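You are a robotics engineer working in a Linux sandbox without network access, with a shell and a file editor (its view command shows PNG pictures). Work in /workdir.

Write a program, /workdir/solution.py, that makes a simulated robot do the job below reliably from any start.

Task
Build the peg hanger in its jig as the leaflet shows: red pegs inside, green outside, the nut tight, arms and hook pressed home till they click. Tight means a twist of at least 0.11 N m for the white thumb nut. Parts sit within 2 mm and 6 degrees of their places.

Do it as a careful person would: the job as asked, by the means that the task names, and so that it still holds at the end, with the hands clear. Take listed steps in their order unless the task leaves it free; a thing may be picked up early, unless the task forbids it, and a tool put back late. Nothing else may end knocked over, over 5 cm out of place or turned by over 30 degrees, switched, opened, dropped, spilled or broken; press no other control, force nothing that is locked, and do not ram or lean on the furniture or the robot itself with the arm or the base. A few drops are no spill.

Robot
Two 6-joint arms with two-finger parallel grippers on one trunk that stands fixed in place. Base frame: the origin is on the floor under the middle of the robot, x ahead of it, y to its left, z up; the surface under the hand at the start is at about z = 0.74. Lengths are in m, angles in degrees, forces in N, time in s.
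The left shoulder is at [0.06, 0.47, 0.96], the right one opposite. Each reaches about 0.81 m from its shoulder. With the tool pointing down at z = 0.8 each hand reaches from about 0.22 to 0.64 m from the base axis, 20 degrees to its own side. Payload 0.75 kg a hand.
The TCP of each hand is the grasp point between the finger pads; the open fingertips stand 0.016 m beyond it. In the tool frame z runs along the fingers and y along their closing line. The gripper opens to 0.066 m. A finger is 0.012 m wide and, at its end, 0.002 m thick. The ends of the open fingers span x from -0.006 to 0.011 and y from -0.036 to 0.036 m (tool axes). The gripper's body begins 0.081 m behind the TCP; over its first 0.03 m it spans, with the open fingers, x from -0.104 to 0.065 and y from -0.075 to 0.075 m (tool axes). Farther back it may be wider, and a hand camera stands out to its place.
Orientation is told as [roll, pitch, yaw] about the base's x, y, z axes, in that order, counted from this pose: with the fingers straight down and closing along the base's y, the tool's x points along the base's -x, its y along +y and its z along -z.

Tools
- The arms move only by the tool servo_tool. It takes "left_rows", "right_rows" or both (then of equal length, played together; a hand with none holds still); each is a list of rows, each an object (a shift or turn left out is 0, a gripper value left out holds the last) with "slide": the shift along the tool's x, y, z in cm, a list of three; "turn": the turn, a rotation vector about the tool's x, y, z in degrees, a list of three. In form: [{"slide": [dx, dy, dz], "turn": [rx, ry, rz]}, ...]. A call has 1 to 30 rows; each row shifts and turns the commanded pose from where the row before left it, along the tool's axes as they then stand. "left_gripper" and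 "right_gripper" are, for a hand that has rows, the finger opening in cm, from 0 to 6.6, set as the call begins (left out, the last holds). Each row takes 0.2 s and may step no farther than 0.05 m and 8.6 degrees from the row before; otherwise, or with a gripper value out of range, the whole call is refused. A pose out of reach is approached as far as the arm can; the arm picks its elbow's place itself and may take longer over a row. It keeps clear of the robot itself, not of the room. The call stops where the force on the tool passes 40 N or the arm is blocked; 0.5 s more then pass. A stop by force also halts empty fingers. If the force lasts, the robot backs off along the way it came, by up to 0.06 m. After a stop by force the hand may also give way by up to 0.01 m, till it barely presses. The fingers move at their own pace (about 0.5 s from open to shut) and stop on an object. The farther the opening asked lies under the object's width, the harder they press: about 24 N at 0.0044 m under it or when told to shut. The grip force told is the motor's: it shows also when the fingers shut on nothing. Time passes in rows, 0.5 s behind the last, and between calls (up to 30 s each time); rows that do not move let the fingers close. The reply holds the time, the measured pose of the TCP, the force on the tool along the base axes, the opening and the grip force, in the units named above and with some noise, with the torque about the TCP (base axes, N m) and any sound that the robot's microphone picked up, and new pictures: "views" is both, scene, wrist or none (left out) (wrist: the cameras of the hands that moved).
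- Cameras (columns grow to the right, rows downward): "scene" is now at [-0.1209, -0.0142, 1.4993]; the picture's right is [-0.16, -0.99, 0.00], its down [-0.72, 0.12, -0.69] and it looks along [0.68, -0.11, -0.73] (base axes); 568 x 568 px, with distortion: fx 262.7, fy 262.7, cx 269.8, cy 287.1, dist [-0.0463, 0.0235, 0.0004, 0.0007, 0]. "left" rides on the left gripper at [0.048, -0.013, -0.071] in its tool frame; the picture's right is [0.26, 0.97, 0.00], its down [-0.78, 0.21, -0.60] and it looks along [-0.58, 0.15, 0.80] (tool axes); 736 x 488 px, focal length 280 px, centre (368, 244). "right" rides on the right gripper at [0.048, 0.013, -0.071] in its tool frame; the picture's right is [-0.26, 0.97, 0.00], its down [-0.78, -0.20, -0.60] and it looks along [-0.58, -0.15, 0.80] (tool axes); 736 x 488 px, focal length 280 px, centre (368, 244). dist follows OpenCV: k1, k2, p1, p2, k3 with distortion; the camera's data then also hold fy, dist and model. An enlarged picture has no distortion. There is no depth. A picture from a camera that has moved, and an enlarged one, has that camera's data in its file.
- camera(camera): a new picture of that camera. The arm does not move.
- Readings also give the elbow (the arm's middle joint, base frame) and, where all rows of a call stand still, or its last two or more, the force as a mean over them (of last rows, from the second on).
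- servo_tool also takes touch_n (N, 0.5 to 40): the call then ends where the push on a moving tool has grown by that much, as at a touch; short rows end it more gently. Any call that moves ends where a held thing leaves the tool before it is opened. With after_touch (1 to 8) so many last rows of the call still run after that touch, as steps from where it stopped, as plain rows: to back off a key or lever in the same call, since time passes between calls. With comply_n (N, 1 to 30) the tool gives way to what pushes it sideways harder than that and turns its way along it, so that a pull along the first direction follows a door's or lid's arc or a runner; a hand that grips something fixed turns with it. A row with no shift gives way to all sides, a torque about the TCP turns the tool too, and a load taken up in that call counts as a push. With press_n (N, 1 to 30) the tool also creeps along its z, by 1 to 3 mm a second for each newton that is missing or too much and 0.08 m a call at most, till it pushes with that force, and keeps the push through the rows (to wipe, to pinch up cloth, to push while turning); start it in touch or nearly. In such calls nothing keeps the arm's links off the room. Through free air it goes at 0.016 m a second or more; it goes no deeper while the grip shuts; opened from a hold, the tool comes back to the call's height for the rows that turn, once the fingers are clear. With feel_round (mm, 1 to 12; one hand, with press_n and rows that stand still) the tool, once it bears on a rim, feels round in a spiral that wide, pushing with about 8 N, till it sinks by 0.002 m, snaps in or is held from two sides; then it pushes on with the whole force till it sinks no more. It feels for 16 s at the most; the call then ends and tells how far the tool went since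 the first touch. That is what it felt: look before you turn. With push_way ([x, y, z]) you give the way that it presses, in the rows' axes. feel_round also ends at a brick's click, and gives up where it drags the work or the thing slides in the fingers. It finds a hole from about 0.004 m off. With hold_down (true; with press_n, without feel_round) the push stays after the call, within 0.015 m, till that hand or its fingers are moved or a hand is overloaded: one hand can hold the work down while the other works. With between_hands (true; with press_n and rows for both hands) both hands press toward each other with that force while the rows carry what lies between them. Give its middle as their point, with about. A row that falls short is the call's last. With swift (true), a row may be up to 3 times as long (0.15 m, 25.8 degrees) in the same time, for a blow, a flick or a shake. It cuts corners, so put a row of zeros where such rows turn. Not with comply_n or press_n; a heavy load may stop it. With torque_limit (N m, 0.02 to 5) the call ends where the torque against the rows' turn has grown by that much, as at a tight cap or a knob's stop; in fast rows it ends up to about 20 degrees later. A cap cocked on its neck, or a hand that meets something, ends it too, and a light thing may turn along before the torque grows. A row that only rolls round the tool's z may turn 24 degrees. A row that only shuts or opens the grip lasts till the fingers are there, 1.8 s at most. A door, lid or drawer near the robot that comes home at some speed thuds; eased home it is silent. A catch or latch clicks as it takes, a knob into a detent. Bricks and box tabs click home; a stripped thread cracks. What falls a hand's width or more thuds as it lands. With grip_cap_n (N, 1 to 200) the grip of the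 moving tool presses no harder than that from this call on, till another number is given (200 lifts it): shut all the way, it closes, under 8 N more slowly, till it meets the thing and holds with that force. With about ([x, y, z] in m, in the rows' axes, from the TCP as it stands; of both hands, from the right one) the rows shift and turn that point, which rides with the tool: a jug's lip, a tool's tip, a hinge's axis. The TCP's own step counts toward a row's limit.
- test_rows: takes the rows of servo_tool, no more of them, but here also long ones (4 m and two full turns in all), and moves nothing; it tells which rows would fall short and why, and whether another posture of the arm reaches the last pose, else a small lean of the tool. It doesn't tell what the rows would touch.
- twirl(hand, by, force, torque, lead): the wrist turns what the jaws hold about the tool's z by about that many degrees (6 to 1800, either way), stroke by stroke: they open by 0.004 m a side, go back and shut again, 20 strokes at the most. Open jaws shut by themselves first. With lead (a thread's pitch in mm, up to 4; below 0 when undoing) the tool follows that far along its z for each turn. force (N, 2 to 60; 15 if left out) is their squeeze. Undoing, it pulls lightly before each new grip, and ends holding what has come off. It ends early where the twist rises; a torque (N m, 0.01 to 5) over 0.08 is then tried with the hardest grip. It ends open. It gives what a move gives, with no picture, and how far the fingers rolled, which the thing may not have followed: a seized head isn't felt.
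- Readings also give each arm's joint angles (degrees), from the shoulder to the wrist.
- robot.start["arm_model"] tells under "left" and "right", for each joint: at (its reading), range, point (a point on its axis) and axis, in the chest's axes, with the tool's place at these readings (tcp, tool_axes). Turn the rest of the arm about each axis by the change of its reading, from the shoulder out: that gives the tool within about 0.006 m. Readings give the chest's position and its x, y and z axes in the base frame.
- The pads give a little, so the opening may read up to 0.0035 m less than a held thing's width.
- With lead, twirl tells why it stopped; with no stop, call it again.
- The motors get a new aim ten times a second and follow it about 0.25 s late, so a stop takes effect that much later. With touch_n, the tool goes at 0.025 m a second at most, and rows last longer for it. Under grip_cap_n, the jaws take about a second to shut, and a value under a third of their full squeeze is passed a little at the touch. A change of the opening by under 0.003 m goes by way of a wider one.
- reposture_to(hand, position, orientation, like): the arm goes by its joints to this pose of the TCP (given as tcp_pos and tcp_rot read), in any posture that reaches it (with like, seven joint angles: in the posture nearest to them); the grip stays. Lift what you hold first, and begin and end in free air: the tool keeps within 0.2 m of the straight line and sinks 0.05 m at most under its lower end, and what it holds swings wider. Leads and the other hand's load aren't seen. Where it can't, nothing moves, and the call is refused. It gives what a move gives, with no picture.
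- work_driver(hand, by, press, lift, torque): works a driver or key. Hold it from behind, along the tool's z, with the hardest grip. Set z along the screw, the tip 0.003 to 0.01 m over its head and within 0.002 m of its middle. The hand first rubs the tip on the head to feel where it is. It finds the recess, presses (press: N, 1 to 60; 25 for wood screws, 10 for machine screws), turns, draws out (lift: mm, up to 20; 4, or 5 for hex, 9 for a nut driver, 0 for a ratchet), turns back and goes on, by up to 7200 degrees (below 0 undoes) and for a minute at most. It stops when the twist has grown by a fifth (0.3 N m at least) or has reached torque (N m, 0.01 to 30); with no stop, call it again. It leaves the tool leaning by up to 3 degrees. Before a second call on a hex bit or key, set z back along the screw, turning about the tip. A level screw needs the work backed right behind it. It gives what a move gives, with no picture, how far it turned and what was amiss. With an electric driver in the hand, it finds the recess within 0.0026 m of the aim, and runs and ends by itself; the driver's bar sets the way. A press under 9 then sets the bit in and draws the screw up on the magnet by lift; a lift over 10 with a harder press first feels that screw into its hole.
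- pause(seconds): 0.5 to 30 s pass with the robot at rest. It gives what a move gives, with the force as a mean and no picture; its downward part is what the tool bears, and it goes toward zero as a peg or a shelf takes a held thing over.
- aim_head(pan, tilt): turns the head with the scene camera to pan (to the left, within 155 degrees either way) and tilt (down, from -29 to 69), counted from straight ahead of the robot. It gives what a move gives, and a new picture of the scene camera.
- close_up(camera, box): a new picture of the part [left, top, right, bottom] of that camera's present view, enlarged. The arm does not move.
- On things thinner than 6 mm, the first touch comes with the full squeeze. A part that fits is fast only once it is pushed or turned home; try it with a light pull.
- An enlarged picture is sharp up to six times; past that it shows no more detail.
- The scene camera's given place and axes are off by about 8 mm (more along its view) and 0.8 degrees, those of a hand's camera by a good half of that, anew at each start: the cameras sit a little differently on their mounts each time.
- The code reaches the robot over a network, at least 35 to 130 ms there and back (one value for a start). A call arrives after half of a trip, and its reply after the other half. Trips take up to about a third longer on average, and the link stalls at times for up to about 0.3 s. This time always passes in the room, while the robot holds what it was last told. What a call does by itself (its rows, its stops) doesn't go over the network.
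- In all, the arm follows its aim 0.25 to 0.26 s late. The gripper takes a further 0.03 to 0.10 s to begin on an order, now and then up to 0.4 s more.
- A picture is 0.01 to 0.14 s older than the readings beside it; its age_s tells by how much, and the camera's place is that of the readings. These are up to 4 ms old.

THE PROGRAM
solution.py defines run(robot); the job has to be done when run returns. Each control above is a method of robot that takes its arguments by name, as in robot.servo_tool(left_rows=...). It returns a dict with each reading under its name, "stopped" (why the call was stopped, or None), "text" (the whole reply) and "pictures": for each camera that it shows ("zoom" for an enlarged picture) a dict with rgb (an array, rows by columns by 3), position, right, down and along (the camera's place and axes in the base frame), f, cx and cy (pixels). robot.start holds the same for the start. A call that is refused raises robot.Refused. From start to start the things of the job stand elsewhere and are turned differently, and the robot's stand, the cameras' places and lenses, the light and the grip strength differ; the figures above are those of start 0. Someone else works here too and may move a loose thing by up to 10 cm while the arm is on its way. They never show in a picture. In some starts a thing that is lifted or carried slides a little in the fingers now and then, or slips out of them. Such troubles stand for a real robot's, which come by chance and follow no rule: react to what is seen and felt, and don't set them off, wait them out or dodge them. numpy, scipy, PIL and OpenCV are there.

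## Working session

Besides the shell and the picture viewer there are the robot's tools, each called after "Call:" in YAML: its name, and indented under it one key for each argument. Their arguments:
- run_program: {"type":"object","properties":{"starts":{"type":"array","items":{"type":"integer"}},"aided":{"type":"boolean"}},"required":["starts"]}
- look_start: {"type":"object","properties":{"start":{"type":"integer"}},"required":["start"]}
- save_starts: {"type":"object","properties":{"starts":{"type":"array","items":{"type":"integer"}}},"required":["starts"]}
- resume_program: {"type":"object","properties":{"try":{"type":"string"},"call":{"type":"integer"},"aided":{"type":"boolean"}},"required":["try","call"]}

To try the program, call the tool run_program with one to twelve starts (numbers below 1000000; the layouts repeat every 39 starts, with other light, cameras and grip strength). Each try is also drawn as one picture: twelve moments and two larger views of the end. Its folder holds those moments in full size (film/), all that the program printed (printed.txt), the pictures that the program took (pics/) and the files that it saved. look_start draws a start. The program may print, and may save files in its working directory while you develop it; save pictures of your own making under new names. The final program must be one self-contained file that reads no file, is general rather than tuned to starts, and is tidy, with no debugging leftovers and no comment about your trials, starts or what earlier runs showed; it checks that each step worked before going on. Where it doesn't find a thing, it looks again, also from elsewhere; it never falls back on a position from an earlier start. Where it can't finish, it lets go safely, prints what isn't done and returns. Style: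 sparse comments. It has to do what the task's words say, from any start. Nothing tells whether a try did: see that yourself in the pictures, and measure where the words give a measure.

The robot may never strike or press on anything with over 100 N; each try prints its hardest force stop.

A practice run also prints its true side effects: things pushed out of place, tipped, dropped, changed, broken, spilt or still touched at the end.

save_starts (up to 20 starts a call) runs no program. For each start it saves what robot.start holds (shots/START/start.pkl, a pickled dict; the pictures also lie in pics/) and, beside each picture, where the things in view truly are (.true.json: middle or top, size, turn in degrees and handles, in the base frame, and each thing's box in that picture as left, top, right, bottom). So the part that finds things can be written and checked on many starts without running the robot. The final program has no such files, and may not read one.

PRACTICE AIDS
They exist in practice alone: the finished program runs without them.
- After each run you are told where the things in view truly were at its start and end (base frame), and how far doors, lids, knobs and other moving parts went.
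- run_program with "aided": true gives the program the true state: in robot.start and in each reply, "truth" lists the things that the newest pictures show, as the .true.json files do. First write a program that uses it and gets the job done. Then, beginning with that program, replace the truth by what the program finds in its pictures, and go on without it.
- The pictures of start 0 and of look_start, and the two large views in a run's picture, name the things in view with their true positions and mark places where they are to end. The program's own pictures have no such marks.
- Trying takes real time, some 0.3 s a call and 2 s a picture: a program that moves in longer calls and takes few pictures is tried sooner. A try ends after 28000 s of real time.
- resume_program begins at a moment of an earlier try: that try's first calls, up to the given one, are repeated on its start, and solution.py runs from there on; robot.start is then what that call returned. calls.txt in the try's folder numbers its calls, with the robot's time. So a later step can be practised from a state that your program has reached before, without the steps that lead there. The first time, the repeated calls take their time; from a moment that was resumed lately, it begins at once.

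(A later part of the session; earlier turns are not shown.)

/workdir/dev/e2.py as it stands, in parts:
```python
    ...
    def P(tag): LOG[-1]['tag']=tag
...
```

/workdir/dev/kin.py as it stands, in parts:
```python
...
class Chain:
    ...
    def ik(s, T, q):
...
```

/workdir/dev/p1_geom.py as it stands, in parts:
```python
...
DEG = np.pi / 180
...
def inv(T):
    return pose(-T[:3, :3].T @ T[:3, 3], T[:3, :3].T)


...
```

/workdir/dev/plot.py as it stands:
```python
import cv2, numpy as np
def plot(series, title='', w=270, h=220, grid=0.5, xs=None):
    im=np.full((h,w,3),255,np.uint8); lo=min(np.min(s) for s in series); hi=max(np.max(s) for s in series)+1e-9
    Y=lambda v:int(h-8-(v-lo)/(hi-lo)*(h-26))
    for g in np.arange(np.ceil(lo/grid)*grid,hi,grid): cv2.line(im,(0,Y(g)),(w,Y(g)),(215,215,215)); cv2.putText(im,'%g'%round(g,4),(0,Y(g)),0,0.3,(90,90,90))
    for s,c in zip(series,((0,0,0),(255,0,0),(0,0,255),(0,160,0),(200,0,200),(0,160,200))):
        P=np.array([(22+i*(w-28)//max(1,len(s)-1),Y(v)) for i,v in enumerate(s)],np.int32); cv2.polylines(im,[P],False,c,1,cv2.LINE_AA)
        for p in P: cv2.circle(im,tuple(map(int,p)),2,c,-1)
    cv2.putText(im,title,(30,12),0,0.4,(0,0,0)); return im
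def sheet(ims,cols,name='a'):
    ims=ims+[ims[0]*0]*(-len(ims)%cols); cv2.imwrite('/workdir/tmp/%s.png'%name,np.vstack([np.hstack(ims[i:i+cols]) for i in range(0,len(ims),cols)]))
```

View /workdir/tmp/a.png

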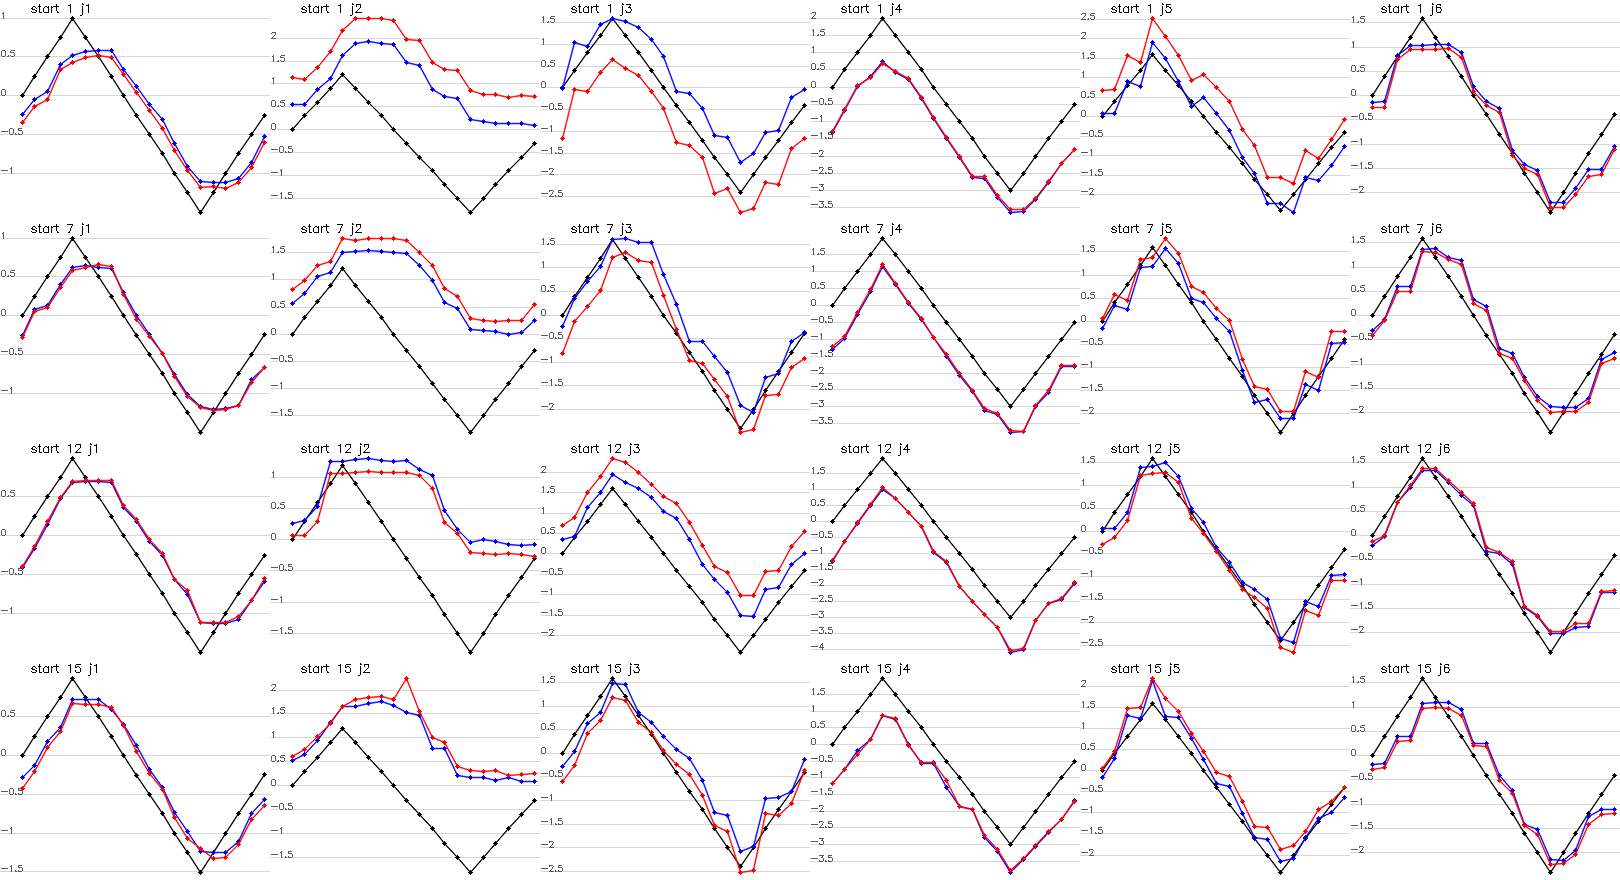

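```bash
cd /workdir/dev; cat > an4.py <<'EOF'
exec(open('p1_geom.py').read())
import pickle,sys
from kin import Chain,rpy,J,mat
from plot import *
np.set_printoptions(precision=2,suppress=True,linewidth=200)
M=np.array([[-0.25592, -0.77553, -0.57711, 0.04785], [0.9667, -0.20556, -0.15245, 0.01273], [-0.0004, -0.59691, 0.80231, -0.06996], [0.0, 0.0, 0.0, 1.0]])
ims=[]
for s in (1,7):
    O=[o for o in pickle.load(open('../runs/004_start%d/poses.pkl'%s,'rb')) if o['tag'][0]=='j']; S=pickle.load(open('../shots/%d/start.pkl'%s,'rb'))
    C=Chain(S['arm_model']['right'],S['chest position'])
    q=[];qc=[];qr=[];P=[]
    for o in O:
        q0=np.radians(np.array(o['move']['reply']['right_joint angles'])[J]); qr.append(q0)
        q.append(C.ik(o['told']@inv(M),q0)); qc.append(C.ik(o['move']['cmd']['right'],q0))
        P.append((o['told']@inv(M))[:3,3]-o['move']['reply']['right_tcp_pos'])
    q,qc,qr=(np.array(a)/DEG for a in (q,qc,qr)); print('drift after reply mm',np.std(P,0)*1e3,np.abs(P).max(0)*1e3)
    for j in range(6): ims.append(plot([qc[:,j]-qc[0,j],q[:,j]-qc[0,j]],'start %d j%d'%(s,j+1),w=800,h=150))
sheet([ims[i//2+6*(i%2)] for i in range(12)],2)
EOF
python3 an4.py
```

```text
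drift after reply mm [0.17 0.17 0.23] [0.59 0.49 1.24]
drift after reply mm [0.18 0.19 0.16] [0.8  1.13 0.54]
```

View /workdir/tmp/a.png

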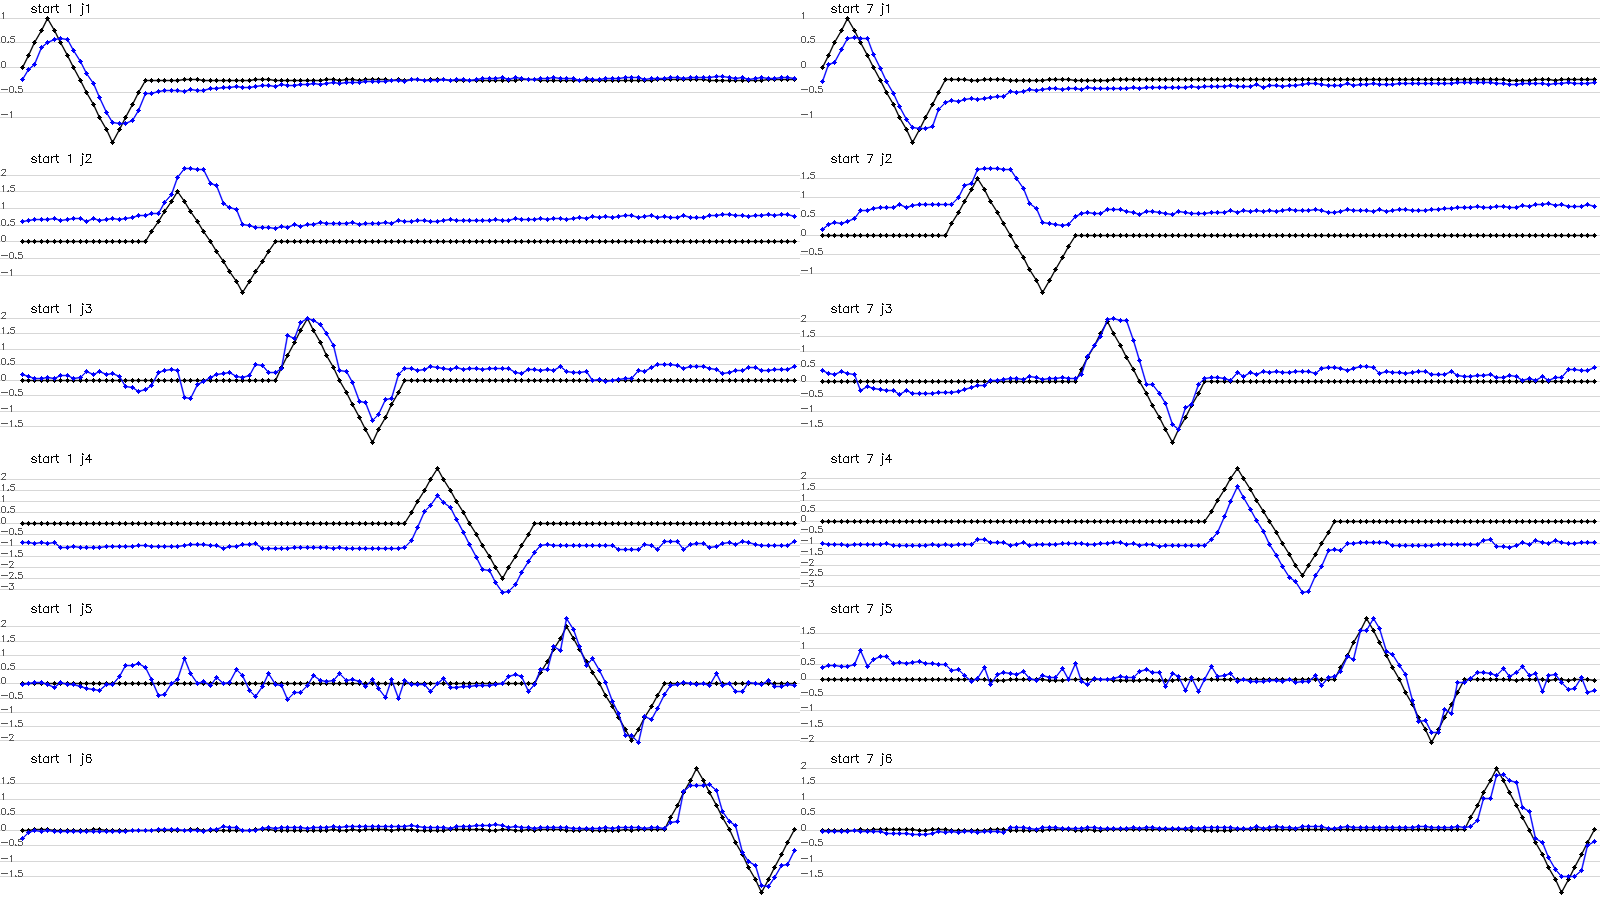

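```bash
cd /workdir; ls -la . dev; cat dev/p1_geom.py
```

```text
.:
total 44
drwxr-xr-x  8 agent agent 4096 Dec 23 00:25 .
drwxr-xr-x 22 root  root  4096 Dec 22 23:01 ..
drwxr-xr-x  2 agent agent 4096 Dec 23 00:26 dev
drwxr-xr-x  2 agent agent 4096 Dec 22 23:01 pics
drwxr-xr-x  8 agent agent 4096 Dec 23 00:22 runs
drwxr-xr-x 22 agent agent 4096 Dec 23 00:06 shots
-rw-r--r--  1 agent agent 5644 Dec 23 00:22 solution.py
drwxr-xr-x  3 agent agent 4096 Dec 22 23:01 start0
drwxr-xr-x  2 agent agent 4096 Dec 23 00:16 tmp

dev:
total 92
drwxr-xr-x 2 agent agent 4096 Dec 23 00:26 .
drwxr-xr-x 8 agent agent 4096 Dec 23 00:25 ..
-rw-r--r-- 1 agent agent  728 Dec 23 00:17 an1.py
-rw-r--r-- 1 agent agent 1955 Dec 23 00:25 an2.py
-rw-r--r-- 1 agent agent 1744 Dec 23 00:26 an3.py
-rw-r--r-- 1 agent agent 1125 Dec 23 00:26 an4.py
-rw-r--r-- 1 agent agent 2603 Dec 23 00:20 ba.py
-rw-r--r-- 1 agent agent 1766 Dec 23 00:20 cams.pkl
-rw-r--r-- 1 agent agent 2952 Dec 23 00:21 cams2.pkl
-rw-r--r-- 1 agent agent 1871 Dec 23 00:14 e1.py
-rw-r--r-- 1 agent agent 1587 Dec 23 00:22 e2.py
-rw-r--r-- 1 agent agent 2948 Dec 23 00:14 exp0.py
-rw-r--r-- 1 agent agent 2311 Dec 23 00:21 g_board.py
-rw-r--r-- 1 agent agent 1872 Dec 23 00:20 g_hub.py
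-rw-r--r-- 1 agent agent 1354 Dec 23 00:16 kin.py
-rw-r--r-- 1 agent agent  695 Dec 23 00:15 mont.py
-rw-r--r-- 1 agent agent 4188 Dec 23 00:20 p1_geom.py
-rw-r--r-- 1 agent agent 8836 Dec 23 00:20 p2_vision.py
-rw-r--r-- 1 agent agent  930 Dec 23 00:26 plot.py
-rw-r--r-- 1 agent agent 1687 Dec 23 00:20 tools.py
import cv2
import numpy as np
from scipy.spatial.transform import Rotation

MM = 0.001
DEG = np.pi / 180
X, Y, Z = np.eye(3)


# ---------------------------------------------------------------- poses

def pose(place=(0, 0, 0), turn=None):
    T = np.eye(4)
    T[:3, 3] = place
    if turn is not None:
        T[:3, :3] = turn
    return T


def rot(vector):
    return cv2.Rodrigues(np.asarray(vector, float))[0]


def rotvec(R):
    return Rotation.from_matrix(R[:3, :3]).as_rotvec()


def inv(T):
    return pose(-T[:3, :3].T @ T[:3, 3], T[:3, :3].T)


def carry(T, points):
    return np.asarray(points) @ T[:3, :3].T + T[:3, 3]


def nudge(T, step):
    """T shifted, and turned about its own origin, along its parent's axes."""
    return pose(T[:3, 3] + step[:3], rot(step[3:]) @ T[:3, :3])


def gap(A, B):
    """The step that nudges B onto A."""
    return np.r_[A[:3, 3] - B[:3, 3], rotvec(A[:3, :3] @ B[:3, :3].T)]


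def norm(v):
    return np.linalg.norm(v, axis=-1)


def unit(v):
    return v / (norm(v)[..., None] + 1e-12)


def wrap(angle, period=2 * np.pi):
    return (angle + period / 2) % period - period / 2


def heading(v):
    return np.arctan2(v[1], v[0])


def flat(place, yaw=0.0):
    return pose(place, rot(Z * yaw))


# ---------------------------------------------------------------- meshes (sizes in mm)

def loft(loops, closed=False):
    """A solid through loops of equal length: capped, or joined into a ring."""
    loops = np.asarray(loops, float)
    m, n = loops.shape[:2]
    faces = []
    for i in range(m if closed else m - 1):
        a, b = i * n, (i + 1) % m * n
        for j in range(n):
            k = (j + 1) % n
            faces += [(a + j, a + k, b + k), (a + j, b + k, b + j)]
    if not closed:
        last = (m - 1) * n
        for j in range(1, n - 1):
            faces += [(0, j + 1, j), (last, last + j, last + j + 1)]
    points, faces = loops.reshape(-1, 3), np.array(faces)
    if np.linalg.det(points[faces]).sum() < 0:
        faces = faces[:, ::-1]
    return points, faces


def lathe(profile, at=(0, 0), closed=False, n=24):
    a = (np.arange(n) + 0.5) * 2 * np.pi / n
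    scale = 2 ** 0.5 if n == 4 else 2 / (1 + np.cos(np.pi / n))
    return loft([np.c_[at[0] + scale * r * np.cos(a), at[1] + scale * r * np.sin(a), np.full(n, z)]
                 for r, z in profile], closed)


def stack(*layers):
    """A solid through rectangles (x0, x1, y0, y1, z)."""
    return loft([[(x0, y0, z), (x1, y0, z), (x1, y1, z), (x0, y1, z)] for x0, x1, y0, y1, z in layers])


def box(x0, x1, y0, y1, z0, z1):
    return stack((x0, x1, y0, y1, z0), (x0, x1, y0, y1, z1))


def tube(path, radius, n=16):
    """A round bar along a path of (x, z) points."""
    path = np.array([(x, 0, z) for x, z in path], float)
    side = np.cross(Y, unit(np.gradient(path, axis=0)))
    a = np.arange(n)[:, None] * 2 * np.pi / n
    return loft([p + radius * (np.cos(a) * s + np.sin(a) * Y) for p, s in zip(path, side)])


def spun(solid, degrees):
    return solid[0] @ rot(Z * degrees * DEG).T, solid[1]


class Mesh:
    """Solids with their edges; those under `hiding` only cover what lies behind them."""

    def __init__(self, *solids, hiding=()):
        points, faces, edges = [], [], {}
        for i, (p, f) in enumerate([*solids, *hiding]):
            for face in f + sum(map(len, points)):
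                if i < len(solids):
                    for a, b in zip(face, np.roll(face, 1)):
                        edges.setdefault((min(a, b), max(a, b)), []).append(len(faces))
                faces.append(face)
            points.append(p * MM)
        self.points, self.faces = np.vstack(points), np.array(faces)
        a, b, c = self.points[self.faces].transpose(1, 0, 2)
        self.normals = unit(np.cross(b - a, c - a) * 1e6)
        self.offsets = (self.normals * a).sum(1)
        self.edges = np.array(list(edges), int).reshape(-1, 2)
        self.beside = np.array(list(edges.values()), int).reshape(-1, 2)
        self.sharp = self.normals[self.beside].prod(1).sum(1) < np.cos(28 * DEG)
        self.middle = (self.points.min(0) + self.points.max(0)) / 2
        self.radius = norm(self.points - self.middle).max()
```

```bash
cd /workdir; cat dev/p2_vision.py; cat dev/tools.py; cat dev/kin.py
```

```text
# ---------------------------------------------------------------- pictures

OTHER, PURPLE, WHITE, RED, GREEN, BLACK, WOOD = range(7)


def ramp(value, low, high):
    return np.clip((value - low) / (high - low), 0, 1)


class Picture:
    def __init__(self, data, wood=None):
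        rgb = np.asarray(data['rgb'], np.uint8)
        self.f, self.centre = data['f'], np.array([data['cx'], data['cy']], float)
        if data.get('dist') is not None:
            K = np.array([[self.f, 0, data['cx']], [0, data.get('fy', self.f), data['cy']], [0, 0, 1]])
            straight = K.copy()
            straight[1, 1] = self.f
            rgb = cv2.undistort(rgb, K, np.array(data['dist'], float), None, straight)
        self.size = np.array(rgb.shape[1::-1])
        u, _, v = np.linalg.svd(np.array([data['right'], data['down'], data['along']]).T)
        self.told = pose(data['position'], u @ v)
        self.rgb = cv2.GaussianBlur(rgb.astype(np.float32), (0, 0), 0.8)
        self.wood = self.wood_colour() if wood is None else wood
        self.colours = self.classify()

    def wood_colour(self):
        px = self.rgb[::4, ::4].reshape(-1, 3) + 1
        r, g, b = px.T
        woody = (r > 60) & (r < 250) & (g > 0.55 * r) & (g < 0.9 * r) & (b < 0.85 * g) & (b > 0.25 * r)
        return np.median(px[woody], 0) if woody.sum() > 200 else np.array([180.0, 125.0, 80.0])

    def classify(self):
        """How much each pixel looks like each colour, judged against the wood in the same light."""
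        r, g, b = self.rgb.transpose(2, 0, 1) + 4
        wr, wg, wb = self.wood + 4
        blue, red = np.log(b / g * wg / wb), np.log(r / g * wg / wr)
        light = np.log(np.maximum(np.maximum(r / wr, g / wg), 0.6 * b / wb))
        maps = np.zeros(r.shape + (7,), np.float32)
        maps[..., PURPLE] = ramp(blue, 0.42, 0.62) * ramp(red, -0.42, -0.25) * ramp(-red, -0.6, -0.4)
        maps[..., WHITE] = (ramp(blue - red, 0.15, 0.5) * ramp(np.log(b / wb), -0.3, 0.3)
                            * ramp(-blue, -0.6, -0.45) * ramp(red, -0.6, -0.45))
        maps[..., RED] = ramp(red, 0.3, 0.6) * ramp(blue, -0.1, 0.1)
        maps[..., GREEN] = ramp(-red, 0.4, 0.65) * ramp(-blue, -0.45, -0.3)
        maps[..., BLACK] = ramp(-light, 0.6, 1.1) * (1 - maps.max(-1))
        return maps

    def project(self, points):
        return self.centre + self.f * points[..., :2] / np.maximum(points[..., 2:], 1e-3)

    def rays(self, pixels):
        return np.c_[(pixels - self.centre) / self.f, np.ones(len(pixels))]

    def holds(self, pixels, margin=0):
        return ((pixels >= margin) & (pixels < self.size - margin)).all(-1)

    def sees(self, mesh, T):
        middle = carry(T, mesh.middle)
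        low, high = -self.centre / self.f, (self.size - self.centre) / self.f
        walls = unit(np.array([[1, 0, -low[0]], [0, 1, -low[1]], [-1, 0, high[0]], [0, -1, high[1]]]))
        return (walls @ middle > -mesh.radius).all()


def cast(rays, scene):
    """Depth, index in the scene and normal of what each ray meets first."""
    depth, hit, normal = np.full(len(rays), 9.0), np.full(len(rays), -1), np.zeros((len(rays), 3))
    for i, (mesh, T, _) in enumerate(scene):
        near = np.nonzero(norm(np.cross(unit(rays), carry(T, mesh.middle))) < mesh.radius)[0]
        front = mesh.normals @ inv(T)[:3, 3] > mesh.offsets
        if not len(near) or not front.any():
            continue
        a, b, c = carry(T, mesh.points)[mesh.faces[front]].transpose(1, 0, 2)
        d = rays[near]
        inside = (d @ np.cross(a, b).T <= 0) & (d @ np.cross(b, c).T <= 0) & (d @ np.cross(c, a).T <= 0)
        ray, face = np.nonzero(inside)
        n = (mesh.normals[front] @ T[:3, :3].T)[face]
        z = (n * a[face]).sum(1) / np.minimum((n * d[ray]).sum(1), -1e-9)
        order = np.argsort(-z)
        order = order[(z[order] > 0) & (z[order] < depth[near[ray[order]]])]
        k = near[ray[order]]
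        depth[k], hit[k], normal[k] = z[order], i, n[order]
    return depth, hit, normal


class Edges:
    """Points on the edges that a scene of (mesh, pose in the camera, colour) should show."""

    def __init__(self, pic, scene, wanted, spacing=6.0):
        rows = []
        for i in wanted:
            mesh, T, _ = scene[i]
            front = (mesh.normals @ inv(T)[:3, 3] > mesh.offsets)[mesh.beside]
            ends = carry(T, mesh.points)[mesh.edges]
            ids = np.nonzero(((front[:, 0] != front[:, 1]) | (mesh.sharp & front[:, 0]))
                             & (ends[:, :, 2].min(1) > 0.008))[0]
            px = pic.project(ends[ids])
            length = np.minimum(norm(px[:, 1] - px[:, 0]), 900) + 1e-6
            marks = np.arange(spacing / 2, length.sum(), spacing)
            k = np.searchsorted(np.cumsum(length), marks)
            t = 1 - (np.cumsum(length)[k] - marks) / length[k]
            a, b = ends[ids[k]].transpose(1, 0, 2)
            rows.append(np.c_[np.full(len(k), i), ids[k], t, a + t[:, None] * (b - a), unit(px[k, 1] - px[k, 0])])
        rows = np.vstack(rows) if rows else np.zeros((0, 8))
        rows = rows[pic.holds(pic.project(rows[:, 3:6]), 4)]
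        px, across = pic.project(rows[:, 3:6]), rows[:, [7, 6]] * [1, -1]
        depth, hit, normal = cast(pic.rays(np.vstack([px, px - 1.5 * across, px + 1.5 * across])), scene)
        depth, hit, normal = depth.reshape(3, -1), hit.reshape(3, -1), normal.reshape(3, -1, 3)
        colours = np.array([c for _, _, c in scene] + [OTHER])[hit[1:]]
        z, own = rows[:, 5], rows[:, 0].astype(int)
        shown = (depth[0] > z - 0.0006) & (hit[1:] == own).any(0)
        shown &= ((hit[1:] == own) | (depth[1:] > z - 0.002)).all(0)
        shown &= ((colours[0] != colours[1]) | ((normal[1] * normal[2]).sum(1) < np.cos(28 * DEG))
                  | (abs(depth[1] - depth[2]) > 0.005))
        self.item, self.edge, self.along = own[shown], rows[shown, 1].astype(int), rows[shown, 2]
        self.points, self.pixels, self.across = rows[shown, 3:6], px[shown], across[shown]
        self.colours = colours[:, shown]
        self.outline = self.colours[0] != self.colours[1]

    def search(self, pic, reach):
        """Scores how well each place within `reach` pixels across an edge looks like that edge."""
        n = len(self.item)
        self.steps = np.arange(-reach - 1, reach + 2)
        line = self.pixels[:, None] - 0.5 + np.arange(-reach - 4, reach + 5)[:, None] * self.across[:, None]
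        side = self.across[:, None, ::-1] * [1.5, -1.5]
        maps = [(line + k * side).astype(np.float32) for k in (0, -1, 1)]
        rgb = sum(cv2.remap(pic.rgb, m, None, cv2.INTER_LINEAR, borderMode=cv2.BORDER_REPLICATE) for m in maps) / 3
        at = np.clip(np.rint(line).astype(int), 0, pic.size - 1)
        first, second = (pic.colours[at[..., 1], at[..., 0], c[:, None]] for c in self.colours)
        contrast = norm(rgb[:, 4:-2] - rgb[:, 2:-4]) / (norm(rgb[:, 3:-3]) + 60)
        tinted = ~np.isin(self.colours, (OTHER, WOOD))
        rise = (tinted[0, :, None] * (first[:, :-6] - first[:, 6:])
                + tinted[1, :, None] * (second[:, 6:] - second[:, :-6]))
        match = np.where(self.outline[:, None], 0.12 + ramp(rise, 0.0, 0.6),
                         0.5 * np.minimum(first[:, :-6], first[:, 6:]))
        match[~tinted.any(0)] = 0.5
        mid, before, after = contrast[:, 1:-1], contrast[:, :-2], contrast[:, 2:]
        peak = (mid >= before) & (mid > after)
        self.offsets = self.steps[1:-1] + peak * 0.5 * (before - after) / np.minimum(before - 2 * mid + after, -1e-9)
        self.scores = peak * match[:, 1:-1] * ramp(mid, 0.012, 0.07)
        return n

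    def match(self, expected, width):
        """The best-looking edge near each expected offset, and its weight."""
        weights = self.scores / (1 + ((self.offsets - expected[:, None]) / width) ** 2)
        k = weights.argmax(1)[:, None]
        return np.take_along_axis(self.offsets, k, 1)[:, 0], np.take_along_axis(self.scores, k, 1)[:, 0]

    def slopes(self, pic):
        """Pixels moved across the edge for each metre that its point moves along the camera's axes."""
        p, n = self.points, self.across
        return pic.f / p[:, 2:] * np.c_[n, -(n * p[:, :2]).sum(1) / p[:, 2]]


def paint(pic, scene, shrink):
    """A small picture of which item of the scene covers each pixel."""
    labels = np.full(tuple(pic.size[::-1] // shrink), -1, np.int16)
    for i in np.argsort([-norm(carry(T, mesh.middle)) for mesh, T, _ in scene]):
        mesh, T, _ = scene[i]
        corners = carry(T, mesh.points)[mesh.faces[mesh.normals @ inv(T)[:3, 3] > mesh.offsets]]
        corners = corners[corners[:, :, 2].min(1) > 0.004]
        for face in np.rint((pic.project(corners) / shrink - 0.5) * 8).astype(np.int32):
            cv2.fillConvexPoly(labels, face, int(i), shift=3)
    return labels
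import json, pickle, glob
from PIL import Image
def load_pic(path, wood=None):
    d=json.load(open(path.replace('.png','.json'))); d['rgb']=np.array(Image.open(path).convert('RGB'))
    p=Picture(d,wood); p.raw=d['rgb']; p.path=path; return p
def overlay(pic, scene, wanted=None, scale=1, spacing=3):
    E=Edges(pic,scene,range(len(scene)) if wanted is None else wanted,spacing/scale)
    im=cv2.resize(pic.raw,None,fx=scale,fy=scale,interpolation=cv2.INTER_CUBIC)
    for p,o in zip(E.pixels,E.outline):
        x,y=(p*scale).astype(int); im[y,x]=(0,255,0) if o else (0,255,255)
    return im
def save(ims, cols=2, name='a'):
    h=max(i.shape[0] for i in ims); w=max(i.shape[1] for i in ims)
    W=np.zeros((h*((len(ims)+cols-1)//cols),w*cols,3),np.uint8)
    for k,i in enumerate(ims): W[k//cols*h:k//cols*h+i.shape[0],k%cols*w:k%cols*w+i.shape[1]]=i
    Image.fromarray(W).save('/workdir/tmp/%s.png'%name)
def classview(pic):
    pal=np.array([[0,0,0],[200,0,255],[255,255,255],[255,0,0],[0,255,0],[0,0,160],[0,0,0]],np.float32)
    return np.clip(pic.colours@pal,0,255).astype(np.uint8)
def shift_to_mask(pic, scene, colours, reach=0.2):
    s=4; L=paint(pic,scene,s); col=np.array([c for _,_,c in scene]+[0])[L]
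    R=int(reach*pic.f/s); tot=0
    for c in colours:
        m=cv2.resize(pic.colours[...,c],L.shape[::-1],interpolation=cv2.INTER_AREA)-0.4
        m=m*(1-cv2.resize(pic.colours[...,BLACK],L.shape[::-1],interpolation=cv2.INTER_AREA))
        tot=tot+cv2.matchTemplate(np.pad(m,R),(col==c).astype(np.float32),cv2.TM_CCORR)
    y,x=np.unravel_index(tot.argmax(),tot.shape)
    return np.array([x-R,y-R])*s
np.set_printoptions(precision=2,suppress=True,linewidth=200)
import numpy as np
from scipy.spatial.transform import Rotation as Rot
R0 = np.diag([-1., 1., -1.])
def mat(R, p):
    T = np.eye(4); T[:3,:3] = R; T[:3,3] = p; return T
def rpy(r): return Rot.from_euler('xyz', r, degrees=True).as_matrix() @ R0
J = [0,1,3,4,5,6]
class Chain:
    def __init__(s, m, chest=(0,0,0.96)):
        s.at = np.radians(np.array(m['at'])[J]); s.pt = np.array(m['point'])[J]+chest
        s.ax = np.array(m['axis'])[J]; s.ax /= np.linalg.norm(s.ax,axis=1)[:,None]
        U,_,V = np.linalg.svd(np.array(m['tool_axes']).T)
        s.T = mat(U@V, np.array(m['tcp'])+chest)
    def fk(s, q, jac=False):
        A = np.eye(4); ax=[]; pt=[]
        for i in range(6):
            ax.append(A[:3,:3]@s.ax[i]); pt.append(A[:3,:3]@s.pt[i]+A[:3,3])
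            R = Rot.from_rotvec(s.ax[i]*(q[i]-s.at[i])).as_matrix()
            A = A @ mat(R, s.pt[i]-R@s.pt[i])
        T = A @ s.T
        if not jac: return T
        ax=np.array(ax); pt=np.array(pt)
        return T, np.vstack([np.cross(ax, T[:3,3]-pt).T, ax.T])
    def ik(s, T, q):
        q=np.array(q,float)
        for i in range(20):
            M,Jm = s.fk(q,True)
            e = np.r_[T[:3,3]-M[:3,3], Rot.from_matrix(T[:3,:3]@M[:3,:3].T).as_rotvec()]
            if np.abs(e).max()<1e-7: break
            q += np.linalg.solve(Jm.T@Jm+1e-8*np.eye(6), Jm.T@e)
        return q
```

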